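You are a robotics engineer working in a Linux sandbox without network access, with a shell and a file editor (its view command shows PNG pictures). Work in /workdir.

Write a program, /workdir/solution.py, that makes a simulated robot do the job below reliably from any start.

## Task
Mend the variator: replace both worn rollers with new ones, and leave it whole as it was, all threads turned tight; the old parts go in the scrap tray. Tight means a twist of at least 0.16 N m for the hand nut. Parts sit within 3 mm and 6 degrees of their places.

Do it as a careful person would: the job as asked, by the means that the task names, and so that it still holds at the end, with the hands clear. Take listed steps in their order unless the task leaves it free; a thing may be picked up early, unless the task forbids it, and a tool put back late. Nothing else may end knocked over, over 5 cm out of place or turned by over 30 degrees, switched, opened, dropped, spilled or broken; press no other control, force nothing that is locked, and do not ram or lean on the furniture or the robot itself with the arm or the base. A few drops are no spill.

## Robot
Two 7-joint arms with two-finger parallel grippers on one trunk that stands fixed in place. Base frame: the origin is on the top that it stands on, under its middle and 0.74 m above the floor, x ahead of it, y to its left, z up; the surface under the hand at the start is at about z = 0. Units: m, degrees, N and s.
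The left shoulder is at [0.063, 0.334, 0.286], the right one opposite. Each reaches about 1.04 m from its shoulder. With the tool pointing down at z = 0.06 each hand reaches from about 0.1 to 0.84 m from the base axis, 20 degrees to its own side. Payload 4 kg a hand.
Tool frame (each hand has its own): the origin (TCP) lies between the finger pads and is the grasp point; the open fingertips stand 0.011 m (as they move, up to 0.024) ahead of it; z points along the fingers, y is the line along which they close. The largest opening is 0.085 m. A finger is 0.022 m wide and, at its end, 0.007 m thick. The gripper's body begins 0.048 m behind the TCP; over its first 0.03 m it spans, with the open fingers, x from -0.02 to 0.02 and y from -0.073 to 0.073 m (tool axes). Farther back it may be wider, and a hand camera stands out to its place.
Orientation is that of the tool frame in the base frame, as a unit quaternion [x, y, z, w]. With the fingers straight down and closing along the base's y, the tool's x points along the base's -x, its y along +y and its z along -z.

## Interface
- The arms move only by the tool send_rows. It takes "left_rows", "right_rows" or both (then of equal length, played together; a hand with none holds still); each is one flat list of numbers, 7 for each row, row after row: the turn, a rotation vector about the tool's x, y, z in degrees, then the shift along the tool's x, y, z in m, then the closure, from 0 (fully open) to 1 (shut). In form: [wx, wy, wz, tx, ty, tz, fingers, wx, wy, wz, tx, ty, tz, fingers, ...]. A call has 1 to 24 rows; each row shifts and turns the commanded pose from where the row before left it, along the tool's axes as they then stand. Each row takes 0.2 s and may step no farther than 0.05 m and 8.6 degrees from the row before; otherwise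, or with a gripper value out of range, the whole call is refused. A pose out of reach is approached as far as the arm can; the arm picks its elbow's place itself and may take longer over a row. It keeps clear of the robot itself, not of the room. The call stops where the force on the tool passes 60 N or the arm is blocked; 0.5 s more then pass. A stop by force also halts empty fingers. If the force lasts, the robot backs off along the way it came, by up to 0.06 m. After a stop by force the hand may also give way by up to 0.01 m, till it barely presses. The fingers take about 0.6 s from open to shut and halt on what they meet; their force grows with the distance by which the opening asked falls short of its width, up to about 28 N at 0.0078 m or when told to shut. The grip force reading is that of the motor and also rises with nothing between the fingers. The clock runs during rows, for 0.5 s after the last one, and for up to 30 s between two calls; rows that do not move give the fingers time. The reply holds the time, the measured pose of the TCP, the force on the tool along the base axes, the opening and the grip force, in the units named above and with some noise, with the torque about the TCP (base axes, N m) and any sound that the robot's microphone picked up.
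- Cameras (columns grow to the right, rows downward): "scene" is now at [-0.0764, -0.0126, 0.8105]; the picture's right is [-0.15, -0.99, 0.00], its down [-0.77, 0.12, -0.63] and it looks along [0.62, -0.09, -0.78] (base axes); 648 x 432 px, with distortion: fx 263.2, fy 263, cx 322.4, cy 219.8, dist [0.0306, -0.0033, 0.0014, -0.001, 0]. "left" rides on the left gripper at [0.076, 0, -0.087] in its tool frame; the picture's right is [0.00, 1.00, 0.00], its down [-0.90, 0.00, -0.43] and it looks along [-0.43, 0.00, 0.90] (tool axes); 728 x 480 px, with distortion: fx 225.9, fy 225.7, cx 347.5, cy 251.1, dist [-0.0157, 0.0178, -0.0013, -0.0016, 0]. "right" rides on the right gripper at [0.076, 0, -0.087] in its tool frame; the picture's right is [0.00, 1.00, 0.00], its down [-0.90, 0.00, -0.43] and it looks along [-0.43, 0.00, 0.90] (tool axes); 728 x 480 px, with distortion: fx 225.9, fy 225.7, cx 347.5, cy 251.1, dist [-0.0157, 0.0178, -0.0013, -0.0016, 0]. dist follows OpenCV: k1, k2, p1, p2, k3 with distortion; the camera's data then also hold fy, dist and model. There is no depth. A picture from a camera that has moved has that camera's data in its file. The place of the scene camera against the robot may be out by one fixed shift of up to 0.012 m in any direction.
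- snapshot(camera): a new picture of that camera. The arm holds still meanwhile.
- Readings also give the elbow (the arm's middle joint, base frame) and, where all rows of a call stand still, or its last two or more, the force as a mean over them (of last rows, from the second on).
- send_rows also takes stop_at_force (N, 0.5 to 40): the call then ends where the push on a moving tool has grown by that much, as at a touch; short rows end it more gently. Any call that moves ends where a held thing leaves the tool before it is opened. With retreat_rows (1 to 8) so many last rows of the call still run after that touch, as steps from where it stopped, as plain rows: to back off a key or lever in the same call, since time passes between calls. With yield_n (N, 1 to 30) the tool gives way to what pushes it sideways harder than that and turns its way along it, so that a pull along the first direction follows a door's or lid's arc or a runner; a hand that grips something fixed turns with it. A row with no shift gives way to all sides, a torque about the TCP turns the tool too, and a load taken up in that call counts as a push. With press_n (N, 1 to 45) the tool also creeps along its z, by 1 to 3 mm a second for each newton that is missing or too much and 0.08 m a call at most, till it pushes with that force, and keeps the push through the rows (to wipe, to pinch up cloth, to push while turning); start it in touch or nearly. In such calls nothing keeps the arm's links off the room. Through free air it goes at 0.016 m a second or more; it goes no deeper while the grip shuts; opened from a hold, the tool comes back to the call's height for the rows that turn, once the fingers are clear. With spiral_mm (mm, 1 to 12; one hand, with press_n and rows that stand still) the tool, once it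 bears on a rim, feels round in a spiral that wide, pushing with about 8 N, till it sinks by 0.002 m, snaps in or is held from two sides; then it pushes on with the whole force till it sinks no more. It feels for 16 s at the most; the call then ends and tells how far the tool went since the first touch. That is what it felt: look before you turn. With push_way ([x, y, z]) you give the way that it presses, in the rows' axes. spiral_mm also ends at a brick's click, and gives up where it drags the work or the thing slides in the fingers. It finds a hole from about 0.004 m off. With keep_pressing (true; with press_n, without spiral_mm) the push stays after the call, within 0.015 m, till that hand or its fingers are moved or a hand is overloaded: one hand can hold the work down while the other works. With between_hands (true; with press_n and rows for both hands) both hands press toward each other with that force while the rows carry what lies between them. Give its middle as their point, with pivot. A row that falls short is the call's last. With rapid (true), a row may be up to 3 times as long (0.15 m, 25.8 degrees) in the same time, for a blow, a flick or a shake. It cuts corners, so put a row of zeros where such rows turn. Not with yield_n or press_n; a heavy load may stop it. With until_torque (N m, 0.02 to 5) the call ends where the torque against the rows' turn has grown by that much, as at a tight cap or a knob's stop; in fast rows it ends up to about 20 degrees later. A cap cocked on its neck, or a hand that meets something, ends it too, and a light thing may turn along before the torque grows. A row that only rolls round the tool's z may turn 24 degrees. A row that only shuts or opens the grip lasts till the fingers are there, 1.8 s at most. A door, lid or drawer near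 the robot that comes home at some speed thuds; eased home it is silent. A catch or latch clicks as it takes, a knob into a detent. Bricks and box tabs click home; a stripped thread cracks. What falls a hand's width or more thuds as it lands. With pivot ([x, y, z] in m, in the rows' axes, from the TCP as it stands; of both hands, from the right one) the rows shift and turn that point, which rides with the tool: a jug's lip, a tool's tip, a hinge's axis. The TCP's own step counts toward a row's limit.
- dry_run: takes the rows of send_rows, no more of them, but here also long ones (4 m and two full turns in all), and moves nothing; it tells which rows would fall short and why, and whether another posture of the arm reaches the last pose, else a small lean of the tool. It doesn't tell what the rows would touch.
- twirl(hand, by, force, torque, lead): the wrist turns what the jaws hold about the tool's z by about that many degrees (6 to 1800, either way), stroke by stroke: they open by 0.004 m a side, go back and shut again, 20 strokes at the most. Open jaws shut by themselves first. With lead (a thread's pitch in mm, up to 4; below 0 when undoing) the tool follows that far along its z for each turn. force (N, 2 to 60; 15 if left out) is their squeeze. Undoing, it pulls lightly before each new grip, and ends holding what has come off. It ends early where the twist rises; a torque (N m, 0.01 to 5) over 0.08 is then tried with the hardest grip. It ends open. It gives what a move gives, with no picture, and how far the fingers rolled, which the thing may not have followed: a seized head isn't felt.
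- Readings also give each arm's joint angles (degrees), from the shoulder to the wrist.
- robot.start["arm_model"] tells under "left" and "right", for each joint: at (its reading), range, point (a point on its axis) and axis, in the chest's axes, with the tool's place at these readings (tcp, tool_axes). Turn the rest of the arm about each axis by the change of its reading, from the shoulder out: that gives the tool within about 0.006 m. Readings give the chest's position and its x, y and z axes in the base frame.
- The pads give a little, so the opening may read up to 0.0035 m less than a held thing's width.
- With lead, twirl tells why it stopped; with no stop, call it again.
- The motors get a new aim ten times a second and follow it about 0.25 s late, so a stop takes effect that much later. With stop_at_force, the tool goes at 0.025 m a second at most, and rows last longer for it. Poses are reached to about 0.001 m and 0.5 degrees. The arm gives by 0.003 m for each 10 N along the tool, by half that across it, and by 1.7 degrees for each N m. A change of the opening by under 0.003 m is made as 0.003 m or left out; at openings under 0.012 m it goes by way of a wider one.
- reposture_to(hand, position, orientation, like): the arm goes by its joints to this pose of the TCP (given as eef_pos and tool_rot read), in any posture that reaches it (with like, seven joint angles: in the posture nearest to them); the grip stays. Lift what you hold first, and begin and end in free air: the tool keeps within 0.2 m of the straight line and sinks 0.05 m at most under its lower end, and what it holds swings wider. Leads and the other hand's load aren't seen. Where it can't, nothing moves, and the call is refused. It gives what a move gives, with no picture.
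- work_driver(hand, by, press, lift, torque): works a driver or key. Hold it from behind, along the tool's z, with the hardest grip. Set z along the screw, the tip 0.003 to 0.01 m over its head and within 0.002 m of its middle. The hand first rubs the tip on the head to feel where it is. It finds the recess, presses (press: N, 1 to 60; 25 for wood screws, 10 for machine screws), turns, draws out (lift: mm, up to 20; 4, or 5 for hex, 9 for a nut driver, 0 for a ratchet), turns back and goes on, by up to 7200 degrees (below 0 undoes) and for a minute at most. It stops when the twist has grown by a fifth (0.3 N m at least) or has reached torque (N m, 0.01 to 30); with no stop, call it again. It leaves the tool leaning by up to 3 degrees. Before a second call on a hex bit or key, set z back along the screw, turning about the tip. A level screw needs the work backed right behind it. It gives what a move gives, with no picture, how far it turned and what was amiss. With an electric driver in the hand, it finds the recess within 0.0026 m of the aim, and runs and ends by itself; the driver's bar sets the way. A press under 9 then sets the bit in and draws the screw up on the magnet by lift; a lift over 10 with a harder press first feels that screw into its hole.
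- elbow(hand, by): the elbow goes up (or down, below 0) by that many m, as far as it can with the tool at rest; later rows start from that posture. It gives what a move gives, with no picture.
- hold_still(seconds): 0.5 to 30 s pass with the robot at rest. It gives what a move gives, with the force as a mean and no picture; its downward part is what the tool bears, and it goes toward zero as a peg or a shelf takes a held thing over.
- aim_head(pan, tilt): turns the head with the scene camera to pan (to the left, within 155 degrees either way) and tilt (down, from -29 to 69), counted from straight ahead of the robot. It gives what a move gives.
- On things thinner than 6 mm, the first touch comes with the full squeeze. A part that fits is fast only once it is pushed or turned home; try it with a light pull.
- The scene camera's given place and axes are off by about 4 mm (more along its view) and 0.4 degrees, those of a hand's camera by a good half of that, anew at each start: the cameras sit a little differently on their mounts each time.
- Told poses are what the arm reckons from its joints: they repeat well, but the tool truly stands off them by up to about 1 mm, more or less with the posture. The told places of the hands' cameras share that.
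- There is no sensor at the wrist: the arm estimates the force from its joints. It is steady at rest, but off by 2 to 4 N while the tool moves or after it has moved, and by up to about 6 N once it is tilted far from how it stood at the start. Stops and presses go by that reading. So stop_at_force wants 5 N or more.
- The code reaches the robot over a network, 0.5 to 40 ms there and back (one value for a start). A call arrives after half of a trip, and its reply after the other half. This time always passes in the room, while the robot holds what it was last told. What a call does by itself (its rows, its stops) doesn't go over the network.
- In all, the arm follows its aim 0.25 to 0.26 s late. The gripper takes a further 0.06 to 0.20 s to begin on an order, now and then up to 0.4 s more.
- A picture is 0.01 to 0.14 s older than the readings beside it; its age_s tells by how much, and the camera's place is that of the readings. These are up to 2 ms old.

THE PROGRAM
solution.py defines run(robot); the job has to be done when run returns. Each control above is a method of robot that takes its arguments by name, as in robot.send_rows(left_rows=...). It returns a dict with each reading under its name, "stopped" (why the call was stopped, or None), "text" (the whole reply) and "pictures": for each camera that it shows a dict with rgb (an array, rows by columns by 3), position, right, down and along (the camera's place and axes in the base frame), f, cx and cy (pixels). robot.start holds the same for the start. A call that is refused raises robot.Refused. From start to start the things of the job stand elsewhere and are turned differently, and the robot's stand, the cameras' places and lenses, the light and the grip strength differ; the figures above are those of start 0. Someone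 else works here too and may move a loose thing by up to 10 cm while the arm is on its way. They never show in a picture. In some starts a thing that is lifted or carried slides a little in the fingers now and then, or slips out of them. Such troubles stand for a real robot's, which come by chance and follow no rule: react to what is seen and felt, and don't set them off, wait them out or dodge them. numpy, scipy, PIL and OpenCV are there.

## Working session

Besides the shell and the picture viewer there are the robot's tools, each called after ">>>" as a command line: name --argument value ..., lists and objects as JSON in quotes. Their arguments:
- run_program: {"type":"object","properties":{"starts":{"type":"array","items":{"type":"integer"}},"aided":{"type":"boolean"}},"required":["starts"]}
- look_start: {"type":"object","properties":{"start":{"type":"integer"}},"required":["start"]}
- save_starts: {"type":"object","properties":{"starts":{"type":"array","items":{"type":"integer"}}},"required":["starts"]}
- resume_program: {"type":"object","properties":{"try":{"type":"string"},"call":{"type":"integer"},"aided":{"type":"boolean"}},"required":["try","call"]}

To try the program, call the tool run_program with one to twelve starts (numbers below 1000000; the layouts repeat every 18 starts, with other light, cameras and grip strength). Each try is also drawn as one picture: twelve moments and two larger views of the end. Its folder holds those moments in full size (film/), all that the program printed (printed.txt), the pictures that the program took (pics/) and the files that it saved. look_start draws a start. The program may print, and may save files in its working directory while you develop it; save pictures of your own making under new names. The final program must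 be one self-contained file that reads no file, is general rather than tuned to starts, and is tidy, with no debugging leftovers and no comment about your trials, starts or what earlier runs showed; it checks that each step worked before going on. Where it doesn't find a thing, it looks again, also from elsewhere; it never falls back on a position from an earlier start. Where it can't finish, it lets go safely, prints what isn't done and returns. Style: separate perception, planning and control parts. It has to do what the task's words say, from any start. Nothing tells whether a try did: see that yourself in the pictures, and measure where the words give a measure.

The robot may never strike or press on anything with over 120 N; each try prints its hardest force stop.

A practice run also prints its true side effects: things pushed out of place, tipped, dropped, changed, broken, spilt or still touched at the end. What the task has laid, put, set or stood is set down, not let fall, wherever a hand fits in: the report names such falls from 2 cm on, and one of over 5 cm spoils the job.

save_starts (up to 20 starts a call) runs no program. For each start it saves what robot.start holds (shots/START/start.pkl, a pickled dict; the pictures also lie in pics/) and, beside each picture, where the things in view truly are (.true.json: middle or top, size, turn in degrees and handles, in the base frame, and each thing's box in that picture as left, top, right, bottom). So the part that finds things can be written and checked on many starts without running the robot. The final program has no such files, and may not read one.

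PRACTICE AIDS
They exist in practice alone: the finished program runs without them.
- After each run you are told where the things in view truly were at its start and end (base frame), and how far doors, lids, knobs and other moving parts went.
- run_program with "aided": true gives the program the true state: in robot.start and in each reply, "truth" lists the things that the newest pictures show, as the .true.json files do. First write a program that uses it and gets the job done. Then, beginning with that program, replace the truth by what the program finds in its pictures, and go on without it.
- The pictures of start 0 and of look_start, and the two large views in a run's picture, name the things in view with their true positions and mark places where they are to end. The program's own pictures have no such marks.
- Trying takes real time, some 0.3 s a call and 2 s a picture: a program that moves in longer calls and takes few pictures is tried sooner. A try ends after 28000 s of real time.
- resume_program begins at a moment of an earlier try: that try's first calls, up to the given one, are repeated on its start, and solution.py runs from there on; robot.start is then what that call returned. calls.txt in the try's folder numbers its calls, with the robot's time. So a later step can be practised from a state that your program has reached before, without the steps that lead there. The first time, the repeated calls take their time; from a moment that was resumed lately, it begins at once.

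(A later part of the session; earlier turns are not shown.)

View /workdir/v.png

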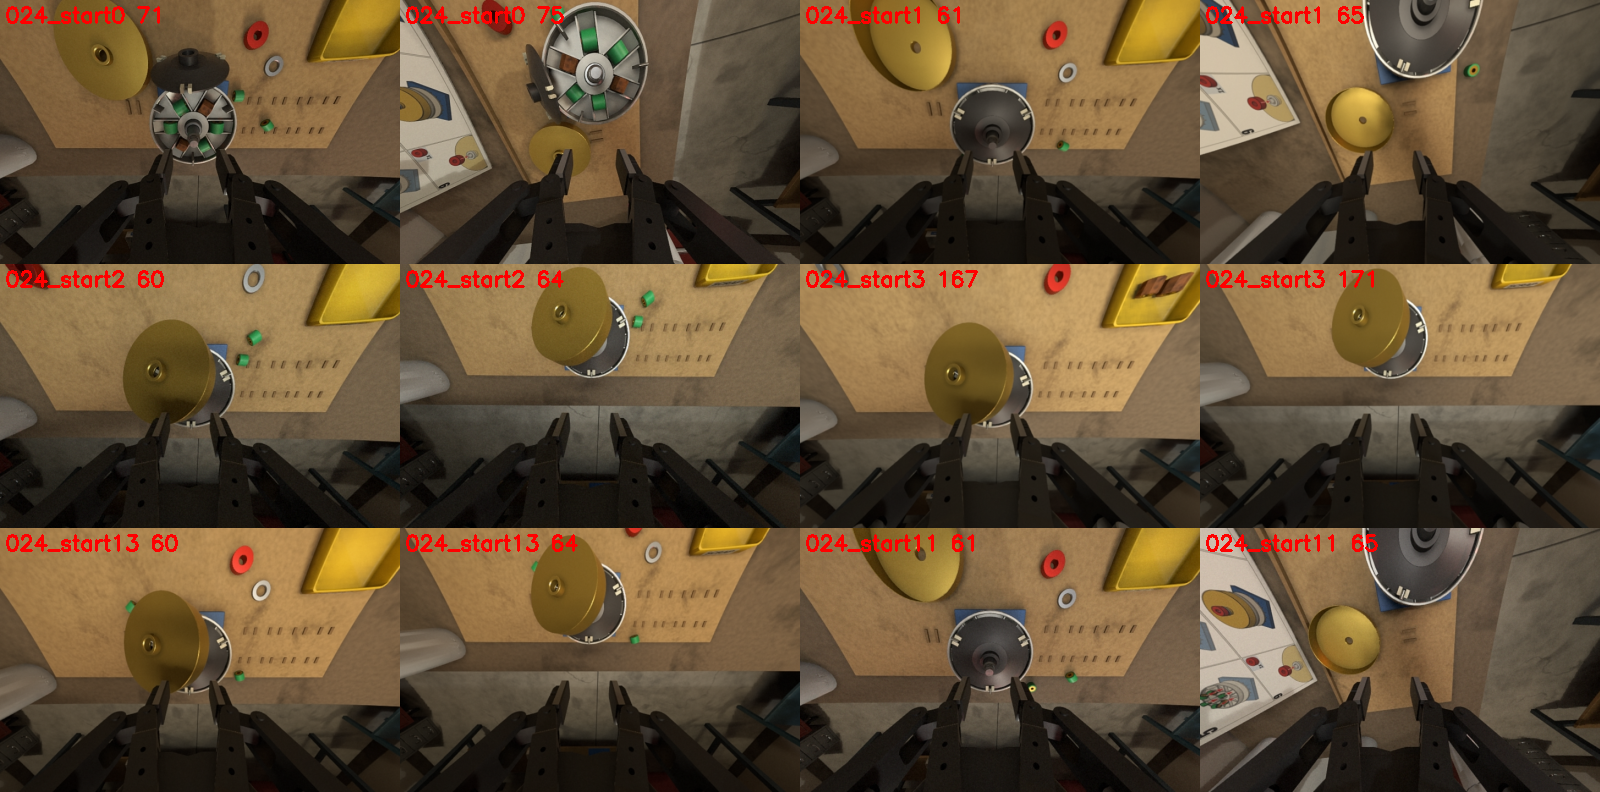

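```bash
cd /workdir; ls; wc -l src/*; cat src/f_job.py
```

```text
build.py
dev
last.sh
m_left0.png
m_left1.png
m_right0.png
m_right1.png
m_scene0.png
m_scene1.png
mont.py
pics
runs
shots
solution.py
src
start0
v.png
v1.png
v2.png
   221 src/a_model.py
   245 src/b_view.py
   359 src/c_find.py
   470 src/d_plan.py
   159 src/e_arm.py
   686 src/f_job.py
  2140 total


# ======================================================================================
# The job
# ======================================================================================

WORK_YAW = -90.0            # the large parts come off and go on with the camera to the left
STROKE = 320.0              # the wrist's turn for one grip on the nut
NUT_OPENING = 0.047
TIGHT = 0.22                # N m that have to be felt; the task asks for 0.16
OVER_SPINDLE = 0.205        # height from which the hand looks at what sits on the spindle
WORN_COUNT = 2


class Repair:
    """The steps of the job. Each looks before it acts, checks what it did, and tries again if need be."""

    def __init__(self, robot):
        self.robot = robot
        self.arm = Arm(robot, 'right')
        self.reach = self.arm.reach
        self.mount, self.gain = np.zeros(6), np.ones(3)
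        self.bench = None

    def steps(self):
        return [('find the variator', self.survey),
                ('undo the hand nut', lambda: self.take_off(NUT)),
                ('take the washer off', lambda: self.take_off(WASHER)),
                ('take the dust cover off', lambda: self.take_off(COVER)),
                ('take the ramp plate off', lambda: self.take_off(PLATE)),
                ('put the worn rollers in the scrap tray', self.scrap_worn_rollers),
                ('fit the new rollers', self.fit_new_rollers),
                ('put the ramp plate on', lambda: self.put_on(PLATE)),
                ('put the dust cover on', lambda: self.put_on(COVER)),
                ('put the washer on', lambda: self.put_on(WASHER)),
                ('screw the hand nut tight', lambda: self.put_on(NUT)),
                ('check the whole', self.inspect)]

    # ---- looking and moving --------------------------------------------------------------

    def look(self):
        """A view from the hand. A held part is measured in it, since it may have slid, and then left out."""
        arm = self.arm
        view = View(self.robot.snapshot(camera='right')['pictures']['right'], arm.gap, arm.pose, self.mount, self.gain)
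        if arm.part is not None:
            pose = fit_held(view, arm.part, arm.held)
            log('hold', arm.part.name, arm.in_hand, '->', pose and arm.pose.inverse() * pose)  # DEV
            if pose is not None:
                arm.in_hand = arm.pose.inverse() * pose
            view.hide(arm.held(arm.part.outline), 3)
        return view

    def body(self, gap=0.0):
        """Points on the hand, open by at least this gap, and on what it holds."""
        arm = self.arm
        hand = hand_points(round(max(gap, arm.gap), 3))
        return hand if arm.part is None else np.vstack([hand, arm.in_hand(body_points(arm.part))])

    def go(self, goal, gap=0.0):
        """Bring the tool to a pose, clear of everything; an empty hand sets its opening on the way."""
        arm = self.arm
        route = plan_route(self.reach, self.bench.relief(), self.body(gap), arm.aim, goal)
        if gap and arm.part is None:
            arm.closure = closure(gap)
        arm.move(route, 0.04 if arm.part is None else 0.03)

    def look_over(self, point, height, yaw=None):
        tool = plan_view(self.reach, point, height, self.arm.aim.yaw if yaw is None else yaw)
        self.go(tool.raised(max(0.0, 0.012 - self.bench.relief().clearance(tool.pose(self.body())))))
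        return self.look()

    def rise(self, by):
        self.arm.move([self.arm.aim.raised(by)], 0.015)

    def recover(self, mishap):
        """Get clear after a mishap, and leave empty fingers open."""
        print(f'Trying again: {mishap}.')
        if self.arm.part is None:
            self.arm.set_fingers(max(self.arm.gap + 0.008, ROLLER_OPENING))
        self.arm.follow([self.arm.aim.raised(0.02)], 0.01)

    def persist(self, action, tries=6):
        """Repeat an action until it tells that nothing is left to do."""
        trouble = 'it did not succeed'
        for _ in range(tries):
            try:
                if action():
                    return
            except Mishap as mishap:
                trouble = str(mishap)
                self.recover(mishap)
        raise Failure(trouble)

    # ---- finding things --------------------------------------------------------------------

    def first_sight(self):
        """Roughly where the variator is: from the first pictures, else by turning the head."""
        start = self.robot.start
        middle = self.reach.shoulder + [0.45, 0.15, 0]
        centre = find_variator([View(picture) for picture in start['pictures'].values()], middle, 0.5)
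        for pan, tilt in ((-15, 50), (-40, 50), (15, 50), (-15, 65), (-15, 35)):
            if centre is None:
                self.robot.aim_head(pan=pan, tilt=tilt)
                centre = find_variator([View(self.robot.snapshot(camera='scene')['pictures']['scene'])], middle, 0.5)
        return middle[:2] if centre is None else centre

    def survey(self):
        """Find the variator, the board, the tray and the new rollers, and calibrate the hand camera."""
        arm, centre = self.arm, self.first_sight()
        left = Arm(self.robot, 'left')
        if left.pose.p[1] < 0.14:
            left.follow([Tool(np.array([0.48, 0.15, 0.42]), left.aim.yaw)])
        arm.reposture(Tool(at(centre, 0.33), WORK_YAW))
        first = self.stroke_yaws(centre)[0]
        for shift in ((0, 0), (-0.06, 0.05), (0.05, -0.04), (-0.1, -0.05)):
            if shift != (0, 0):
                arm.move([arm.aim.at_height(0.33), Tool(at(centre + shift, 0.33), WORK_YAW)])
            views = [self.look()]
            self.gain = colour_gain(views[0], centre)
            views[0].adjust(self.mount, self.gain)
            seen = find_variator(views, centre, 0.35)
            if seen is None:
                continue
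            centre = seen
            for offset, z, yaw in (((0.03, -0.05), 0.28, -170), ((-0.04, 0.0), 0.23, -250), ((0, 0), 0.21, first)):
                arm.move([Tool(at(centre + offset, z), yaw)])
                views.append(self.look())
            found = calibrate_camera(views, centre)
            log('calibration', found)  # DEV
            if found is None:
                continue
            mount, centre = found
            for view in views:
                view.adjust(mount, self.gain)
            board = find_board(views, centre)
            if board is not None:
                self.mount, self.bench = mount, Bench(board, centre)
                self.bench.tray = find_tray(views[0], board, board.pose.p, BOARD.half.max())
                for view in views[1::-1]:
                    self.note_sightings(view, NEW_ROLLER, board.pose.p, 0.5)
                log('board', board.pose, board.leaflet, len(board.rails), 'tray', self.bench.tray, [p for _, p in self.bench.loose])  # DEV
                return
            for view in views:
                view.adjust(self.mount, self.gain)
        raise Failure('the variator and its board were not found')

    def viewpoints(self, near):
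        """Views from above: of a place, then of the whole board from both sides, then of one piece after another."""
        yield self.look_over(near, 0.30)
        board = self.bench.board.pose
        halves = sorted((board((x, 0, 0)) for x in (-0.17, 0.14)), key=lambda p: apart(p, near))
        for yaw, point in zip((WORK_YAW, WORK_YAW, WORK_YAW - 180, WORK_YAW - 180), halves + halves[::-1]):
            yield self.look_over(point - 0.08 * heading(yaw), 0.36, yaw)
        for x, y in ((-0.2, 0.08), (-0.16, -0.13), (0.0, -0.19), (0.16, -0.13), (0.2, 0.08), (0.0, 0.08)):
            yield self.look_over(board((x, y, 0)), 0.25)

    def see_variator(self, view):
        """Update the spindle's place from a view; tell whether it was seen."""
        bench = self.bench
        for part in (COVER, PULLEY) if COVER in bench.stack else (PULLEY, COVER):
            pose = find_seated(view, part, bench.centre, 0.12)
            if pose is not None:
                bench.centre = pose.p[:2] if NUT in bench.stack else find_spindle(view, pose.p)
                bench.pulley = pose.p[:2]
                log('variator', pose, bench.centre)  # DEV
                return True
        return False

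    def view_variator(self):
        """A view of the variator from above, with the spindle's place brought up to date."""
        for height in (0.29, 0.36, 0.30, 0.40):
            for _ in range(2):
                view = self.look_over(self.bench.centre, height)
                if not self.see_variator(view):
                    break
                if apart(view.camera.p, self.bench.centre) < 0.025:
                    return view
        raise Failure('the variator is no longer seen')

    def over_spindle(self, yaw, gap):
        """Hover over the spindle, wherever it now is. Gives the view from there."""
        for _ in range(3):
            self.go(Tool(at(self.bench.centre, OVER_SPINDLE), yaw), gap)
            view = self.look()
            if not self.see_variator(view):
                self.view_variator()
            elif apart(self.arm.pose.p, self.bench.centre) < 0.004:
                return view
        raise Mishap('the variator was not where it had been')

    def view_seated(self, part, yaw):
        """A view that shows a part in its place on the spindle, from a second side if need be; or None."""
        for side in (yaw, yaw + math.copysign(100, self.reach.middle_yaw(self.arm.pose.p) - yaw)):
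            view = self.over_spindle(side, min(part.width + 0.014, NUT_OPENING))
            if sits_at(view, part, self.bench.seated(part)):
                return view
        return None

    def note_sightings(self, view, part, near, half):
        """Note the loose parts of a kind within a square, and give their poses; scrapped rollers do not count."""
        bench = self.bench
        if part in ROLLERS:
            for roller, pose in bench.rollers_in_place():
                view.hide(pose(roller.outline), 3)
        poses = find_loose(view, part, bench.ground(part).under, bench.centre, near, half)
        for pose in poses:
            bench.note(part, pose)
        return poses

    def search(self, part):
        """Look for loose parts of a kind, from one place after another."""
        for view in self.viewpoints(self.arm.lost_at):
            poses = self.note_sightings(view, part, view.camera.p, 0.3)
            log('search', part.name, poses)  # DEV
            if poses:
                return poses
        raise Failure(f'no {part.name} was found')

    # ---- picking up and setting down -------------------------------------------------------

    def choose(self, part):
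        """The loose part to take next, and a grip on it or None."""
        arm, bench = self.arm, self.bench
        poses = bench.known(part) or self.search(part)
        yaw = arm.aim.yaw if part in ROLLERS else WORK_YAW
        plans = [(pose, plan_grip(bench, self.reach, part, pose, yaw)) for pose in poses]
        return min(plans, key=lambda p: (p[1].cost // RELAY if p[1] else math.inf, apart(p[0].p, arm.pose.p)))

    def pick_up(self, part):
        """Pick a loose part up, after looking again from just above it."""
        arm, bench = self.arm, self.bench
        before = None
        for looks in range(10):
            pose, grip = self.choose(part)
            log('pick', part.name, pose, grip)  # DEV
            if grip is None:
                view = self.look_over(pose.p, pose.p[2] + 0.16 + 0.02 * looks, arm.aim.yaw + 70 * looks)
            elif looks and (self.is_above(grip) or (looks > 2 and apart(pose.p, before.p) < 0.003)):
                self.grasp(part, pose, grip)
                return
            else:
                self.go(grip.tool.raised(grip.hover), grip.opening)
                view = self.look()
            bench.forget(part, pose.p)
            for seen in self.note_sightings(view, part, pose.p, 0.13):
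                if part in (COVER, PLATE):
                    seen.R = seen.R @ turn('z', pose.spin - seen.spin)
            before = pose
        raise Failure(f'no way was found to pick the {part.name} up')

    def is_above(self, grip):
        aim, goal = self.arm.aim, grip.tool.raised(grip.hover)
        return np.linalg.norm(aim.p - goal.p) < 0.012 and abs(aim.yaw - goal.yaw) < 16 and abs(aim.lean - goal.lean) < 10

    def grasp(self, part, pose, grip, short=0.003):
        """Go down into a grip, or stop at a touch so much short of it, and take the part."""
        arm = self.arm
        if not self.is_above(grip):
            self.go(grip.tool.raised(HOVER), grip.opening)
        arm.closure = closure(grip.opening)
        arm.move([grip.tool.raised(0.022)])
        blocked = arm.feel(grip.tool) and arm.pose.p[2] > grip.tool.p[2] + short
        if blocked or not arm.take(part, pose, ROLLER_OPENING if part in ROLLERS else 0.0):
            self.bench.misses.append(grip.tool)
            raise Mishap(f'the fingers did not get hold of the {part.name}')
        self.bench.forget(part, pose.p)

    def fetch(self, part):
        """End with a loose part held the way it goes in; one that lies badly is first laid down anew."""
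        arm = self.arm
        for _ in range(6):
            if arm.part is None:
                self.pick_up(part)
            if held_well(part, arm.in_hand):
                return
            self.lay_down(plan_relay(self.bench, self.reach, part, arm.in_hand, arm.aim))
        raise Failure(f'the {part.name} could not be brought into a good grip')

    def lay_down(self, tool, level=BOARD_Z):
        """Lower the held part till it touches, near the height of this tool pose, and let go."""
        arm, part = self.arm, self.arm.part
        log('lay', part.name, tool)  # DEV
        if tool is None:
            raise Failure(f'there is no room for the {part.name}')
        self.go(tool.raised(0.02))
        if arm.feel(tool.raised(-0.002)) and arm.pose.p[2] > tool.p[2] + 0.004:
            arm.feel(tool.raised(-0.002))
        self.bench.note(part, come_to_rest(part, arm.held, level))
        arm.release(arm.gap + (0.014 if level == BOARD_Z else 0.009))
        self.rise(0.03)

    # ---- taking the variator apart -----------------------------------------------------------

    def take_off(self, part):
        def attempt():
            self.take_in_hand(part)
            self.lay_down(plan_parking(self.bench, self.reach, part, self.arm.in_hand, WORK_YAW))
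            return True

        self.persist(attempt)

    def take_in_hand(self, part):
        """End with a round part held, from the spindle or from wherever it lies; it may have fallen back."""
< truncated lines 332-389 >
        free = arm.roll(degrees, 0, THREAD_PITCH, **options)
        bench.nut_base = float(np.clip(bench.nut_base + THREAD_PITCH * (arm.aim.yaw - before) / 360, NUT.seat, SPINDLE_TOP + 0.001))
        log('stroke', free, arm.aim.yaw, arm.measured().yaw - arm.aim.yaw, arm.twist, bench.nut_base)  # DEV
        if abs(arm.gap - NUT.width) > 0.003:
            raise Mishap('the fingers lost the hand nut')
        return free

    def nut_comes_free(self):
        """Pull lightly at the nut."""
        start = self.arm.aim
        if not self.arm.feel(start.raised(0.004), step=0.001):
            return True
        self.arm.follow([start])
        return False

    def unscrew_nut(self):
        arm = self.arm
        for _ in range(12):
            self.regrip_nut(self.stroke_yaws()[0])
            self.turn_nut(STROKE)
            if self.bench.nut_base > SPINDLE_TOP - 0.002 and self.nut_comes_free():
                arm.hold(NUT, upright(arm.pose.p - NUT.grip * UP))
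                return
        raise Failure('the hand nut does not come off')

    # ---- the rollers -----------------------------------------------------------------------

    def read_channels(self):
        """Look into the open pulley; note each channel's bearing and what it holds, and any roller astray."""
        bench = self.bench
        view = self.view_variator()
        spin = pulley_spin(view, bench.pulley)
        bench.posts += wrap(spin + 30 - bench.posts, 60)
        bench.channels = [(angle, channel_content(view, bench.pulley, angle, bench.roller_at(angle)))
                          for angle in spin + 60 * np.arange(CHANNELS)]
        for part, pose in bench.rollers_in_place():
            view.hide(pose(part.outline), 3)
        bench.strays = find_strays(view, bench.pulley)
        log('channels', bench.pulley, spin, bench.posts, [p and p.name[0] for _, p in bench.channels], [(p.name, q) for p, q in bench.strays])  # DEV

    def channels_with(self, kind):
        return [angle for angle, part in self.bench.channels if part is kind]

    def channel_tool(self, angle, tips):
        """The tool pose over a channel, closing across it, with shut fingertips at this height."""
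        p = at(channel_pose(self.bench.pulley, angle).p, tips + tip_reach(NEW_ROLLER.width))
        middle = self.reach.middle_yaw(p)
        return Tool(p, middle + wrap(angle - middle, 180))

    def lift_roller(self, part, angle):
        """Take a roller out of its channel, by as much of its faces as stands over the walls."""
        arm = self.arm
        tips = WALL_Z + 0.002
        self.go(self.channel_tool(angle, 0.13), ROLLER_OPENING)
        arm.move([self.channel_tool(angle, tips + 0.012)])
        self.bench.channels = [(other, None if other == angle else kind) for other, kind in self.bench.channels]
        for _ in range(4):
            if arm.feel(self.channel_tool(angle, tips)) and arm.pose.p[2] > self.channel_tool(angle, tips + 0.004).p[2]:
                raise Mishap('the fingers came down on the pulley')
            if arm.take(part, channel_pose(self.bench.pulley, angle)):
                self.rise(0.03)
                return
            tips += 0.0015 if arm.gap > part.width else -0.0015
            arm.set_fingers(ROLLER_OPENING)
        raise Mishap(f'the fingers missed the {part.name}')

    def astray(self, kind):
        return [pose for part, pose in self.bench.strays if part is kind]

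    def lift_stray(self, part):
        """Take a roller that has fallen into the pulley beside its channel, or askew into it."""
        pose = self.astray(part)[0]
        grip = plan_groping(self.bench, self.reach, pose, self.arm.aim.yaw)
        log('pick stray', part.name, pose, grip)  # DEV
        if grip is None:
            raise Mishap(f'the {part.name} lies out of reach in the pulley')
        self.grasp(part, pose, grip, short=0.012)
        self.rise(0.03)
        self.bench.strays = [stray for stray in self.bench.strays if stray[1] is not pose]

    def see_tray(self, view):
        """Update the tray's pose and what lies in it from a view; tell whether it was seen."""
        bench = self.bench
        near = bench.board.pose.p if bench.tray is None else bench.tray.p
        tray = find_tray(view, bench.board, near, 0.4 if bench.tray is None else 0.13)
        if tray is not None:
            bench.move_tray(tray, scrap_in_tray(view, tray), hidden=self.arm.part is not None)
        log('tray', tray, [pose for _, pose in bench.loose if bench.in_tray(pose.p)])  # DEV
        return tray is not None

    def find_the_tray(self):
        near = self.bench.board.pose.p if self.bench.tray is None else self.bench.tray.p
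        if not any(self.see_tray(view) for view in self.viewpoints(near)):
            raise Failure('the scrap tray was not found')

    def scrap_held(self):
        """Lay the held roller in the scrap tray."""
        arm, bench = self.arm, self.bench
        if bench.tray is None:
            self.find_the_tray()
        for _ in range(4):
            tool = plan_scrapping(bench, self.reach, arm.part, arm.in_hand)
            if tool is not None:
                self.go(tool.raised(0.075))
                view = self.look()
            if tool is None or not self.see_tray(view):
                self.find_the_tray()
                continue
            tool = plan_scrapping(bench, self.reach, arm.part, arm.in_hand)
            if tool is not None and apart(tool.p, arm.aim.p) < 0.05:
                self.lay_down(tool, bench.tray.p[2] + TRAY_FLOOR)
                return
        raise Failure('no way was found into the scrap tray')

    def scrap_worn_rollers(self):
        """Empty the channels of worn rollers. One that is lost on its way is sought again at the end."""
        try:
            self.persist(self.scrap_one, tries=16)
        except Failure:
            if self.astray(WORN_ROLLER) or self.arm.part is not None or len(self.channels_with(None)) < WORN_COUNT:
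                raise

    def scrap_one(self):
        """Bring a worn roller into the tray, from its channel or from where it fell; tell whether none was left."""
        if self.arm.part is None:
            if PLATE not in self.bench.stack:
                self.read_channels()
            worn = self.channels_with(WORN_ROLLER)
            if self.astray(WORN_ROLLER):
                self.lift_stray(WORN_ROLLER)
            elif worn:
                self.lift_roller(WORN_ROLLER, worn[0])
            else:
                self.find_the_tray()
                if len(self.bench.scrap()) >= WORN_COUNT:
                    return True
                self.pick_up(WORN_ROLLER)
        self.scrap_held()
        return False

    def fit_new_rollers(self):
        self.persist(self.fit_one, tries=16)

    def fit_one(self):
        """Lay a new roller in an empty channel; tell whether none was left to fill."""
        arm = self.arm
        if arm.part is None:
            self.read_channels()
            if len(self.channels_with(NEW_ROLLER)) == CHANNELS:
                return True
            if self.astray(NEW_ROLLER):
                self.lift_stray(NEW_ROLLER)
        self.fetch(NEW_ROLLER)
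        self.read_channels()
        if not self.channels_with(None):
            raise Failure('no empty channel is seen')
        angle = self.channels_with(None)[0]
        tool = self.channel_tool(angle, WALL_Z + 0.0015)
        offset = (tool.pose * arm.in_hand).p - channel_pose(self.bench.pulley, angle).p - 0.0015 * heading(angle)
        tool = Tool(tool.p - at(offset, min(offset[2], 0)), tool.yaw)
        self.go(tool.raised(0.035))
        arm.move([tool.raised(0.016)])
        if arm.feel(tool) and arm.pose.p[2] > tool.p[2] + 0.004:
            raise Mishap('the new roller did not go into its channel')
        arm.release(ROLLER_OPENING)
        self.rise(0.03)
        return False

    # ---- building the variator up ----------------------------------------------------------

    def put_on(self, part):
        self.persist(lambda: self.try_putting_on(part), tries=10)

    def try_putting_on(self, part):
        arm, bench = self.arm, self.bench
        if part not in bench.stack:
            yaw = self.bring_over_spindle(part)
            if part is NUT:
                self.start_thread(yaw)
            else:
                self.lower_onto_seat(part, yaw)
            bench.stack.append(part)
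        if part is NUT:
            self.screw_nut_down()
        arm.move([arm.aim.at_height(OVER_SPINDLE)], 0.02)
        if self.view_seated(part, arm.aim.yaw) is None:
            if part is not NUT:
                bench.stack.remove(part)
            raise Mishap(f'the {part.name} is not seen in its place')
        return True

    def seating_tool(self, part, yaw, base):
        """The tool pose that holds the part level on the spindle's axis, its underside at `base`."""
        lean = tipped(self.arm.in_hand)
        tool = Tool(np.zeros(3), yaw, lean if abs(lean) > 1.5 else 0.0)
        return Tool(at(self.bench.centre, base) - (tool.pose * self.arm.in_hand).p, tool.yaw, tool.lean)

    def seating_yaw(self, part):
        """The yaw that gives the part the turn it had; the plate's shoes have to meet the posts."""
        arm = self.arm
        if part is NUT:
            return self.stroke_yaws()[1]
        change = wrap(self.bench.posts - 30 - arm.held.spin, 120) if part is PLATE else -arm.held.spin
        yaw = self.reach.tool(at(self.bench.centre, 0), arm.aim.yaw + change).yaw
        yaws = (yaw, yaw + 120, yaw - 120)
        return next((y for y in yaws if self.reach.allows(self.seating_tool(part, y, part.seat))), yaw)

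    def bring_over_spindle(self, part):
        """Hold a part just over the spindle's tip, with both measured. Gives the tool's yaw."""
        arm, bench = self.arm, self.bench
        if arm.part is not None:
            self.see_variator(self.look_over(bench.centre + 0.035 * heading(arm.aim.yaw)[:2], 0.31))
        self.take_in_hand(part)
        self.go(self.seating_tool(part, self.seating_yaw(part), SPINDLE_TOP + 0.014))
        view = self.look()
        if not held_well(part, arm.in_hand):
            raise Mishap(f'the {part.name} has turned in the fingers')
        if part in (WASHER, NUT):
            self.see_variator(view)
        yaw = self.seating_yaw(part)
        arm.move([self.seating_tool(part, yaw, SPINDLE_TOP + 0.006)])
        return yaw

    def lower_onto_seat(self, part, yaw):
        arm = self.arm
        seat = self.seating_tool(part, yaw, part.seat)
        for _ in range(2):
            touched = arm.feel(seat.raised(-0.004))
            log('seat', part.name, touched, arm.pose.p - seat.p)  # DEV
            if touched and arm.pose.p[2] < seat.p[2] + 0.002:
                arm.release(part.width + 0.014)
                return
        arm.move([seat.raised(SPINDLE_TOP + 0.012 - part.seat)], 0.01)
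        raise Mishap(f'the {part.name} did not come down on its seat')

    def start_thread(self, yaw):
        """Set the nut on the spindle's tip, give it most of a turn, and feel that it holds."""
        arm = self.arm
        on_tip = self.seating_tool(NUT, yaw, SPINDLE_TOP - 0.001)
        touched = arm.feel(on_tip.raised(-0.006), step=0.002)
        log('nut touch', touched, arm.pose.p - on_tip.p)  # DEV
        if not touched:
            raise Mishap('the hand nut did not meet the spindle')
        base = SPINDLE_TOP - 0.001 + arm.pose.p[2] - on_tip.p[2]
        arm.follow([self.seating_tool(NUT, yaw - a, base - THREAD_PITCH * a / 360) for a in np.linspace(0, STROKE, 24)[1:]])
        if self.nut_comes_free():
            raise Mishap('the thread did not take')
        self.bench.nut_base = SPINDLE_TOP - 0.001 - THREAD_PITCH * STROKE / 360

    def screw_nut_down(self):
        bench = self.bench
        for _ in range(14):
            self.regrip_nut(self.stroke_yaws()[1])
            if self.turn_nut(-STROKE, until_torque=0.25) and bench.nut_base > NUT.seat:
                continue
            if all(self.tighten() for _ in range(2)):
                if bench.nut_base > NUT.seat + 0.004:
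                    self.lift_off(NUT)
                    raise Mishap('the hand nut jammed on its way down')
                bench.nut_base = NUT.seat
                return
        raise Failure('the hand nut does not get tight')

    def tighten(self):
        """Turn the nut on by small steps, then open fingers likewise; tell whether its twist was enough higher."""
        def twists(gap, count):
            felt = []
            for _ in range(count):
                self.arm.roll(-8, gap, per_row=3)
                felt.append(self.arm.felt_twist())
            return felt

        end = self.stroke_yaws()[0]
        if self.arm.aim.yaw < end + 70:
            self.regrip_nut(end + 140)
        holding, idle = twists(0, 5)[-3:], twists(NUT_OPENING, 3)
        log('tighten', holding, idle)  # DEV
        return np.mean(holding) - np.mean(idle) > TIGHT

    # ---- the end ---------------------------------------------------------------------------

    def inspect(self):
        """See that the variator is whole and the old rollers are in the tray."""
        if self.view_seated(COVER, self.arm.aim.yaw) is None:
            raise Failure('the variator does not look whole')
        self.persist(self.scrap_one)

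    def lay_aside(self):
        """Set the held part down where there is room, else on whatever lies straight below."""
        arm, bench = self.arm, self.bench
        if arm.part in ROLLERS or not held_well(arm.part, arm.in_hand):
            tool = plan_relay(bench, self.reach, arm.part, arm.in_hand, arm.aim)
        else:
            tool = plan_parking(bench, self.reach, arm.part, arm.in_hand, WORK_YAW)
        self.lay_down(tool or arm.aim.raised(-bench.relief().clearance(arm.pose(self.body()))))

    def withdraw(self):
        """Set down whatever is still held, and bring the hand clear."""
        arm = self.arm
        for _ in range(3):
            try:
                if arm.part is not None:
                    self.lay_aside()
            except Mishap as mishap:
                self.recover(mishap)
        if arm.part is None and arm.closure > closure(arm.gap + 0.004):
            arm.set_fingers(arm.gap + 0.012)
        high = arm.aim.at_height(max(arm.aim.p[2], 0.25))
        arm.follow([high if self.reach.allows(high, PASSING) else self.reach.gate(high)], 0.02)


def run(robot):
    repair = Repair(robot)
    steps = repair.steps()
    for number, (name, step) in enumerate(steps):
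        if skip(repair, number):  # DEV
            continue  # DEV
        try:
            step()
        except (Failure, robot.Refused) as trouble:
            repair.withdraw()
            print(f'Could not {name}: {trouble}. Not done:', '; '.join(name for name, _ in steps[number:]) + '.')
            return
    repair.withdraw()
    print('The variator is mended.')
```

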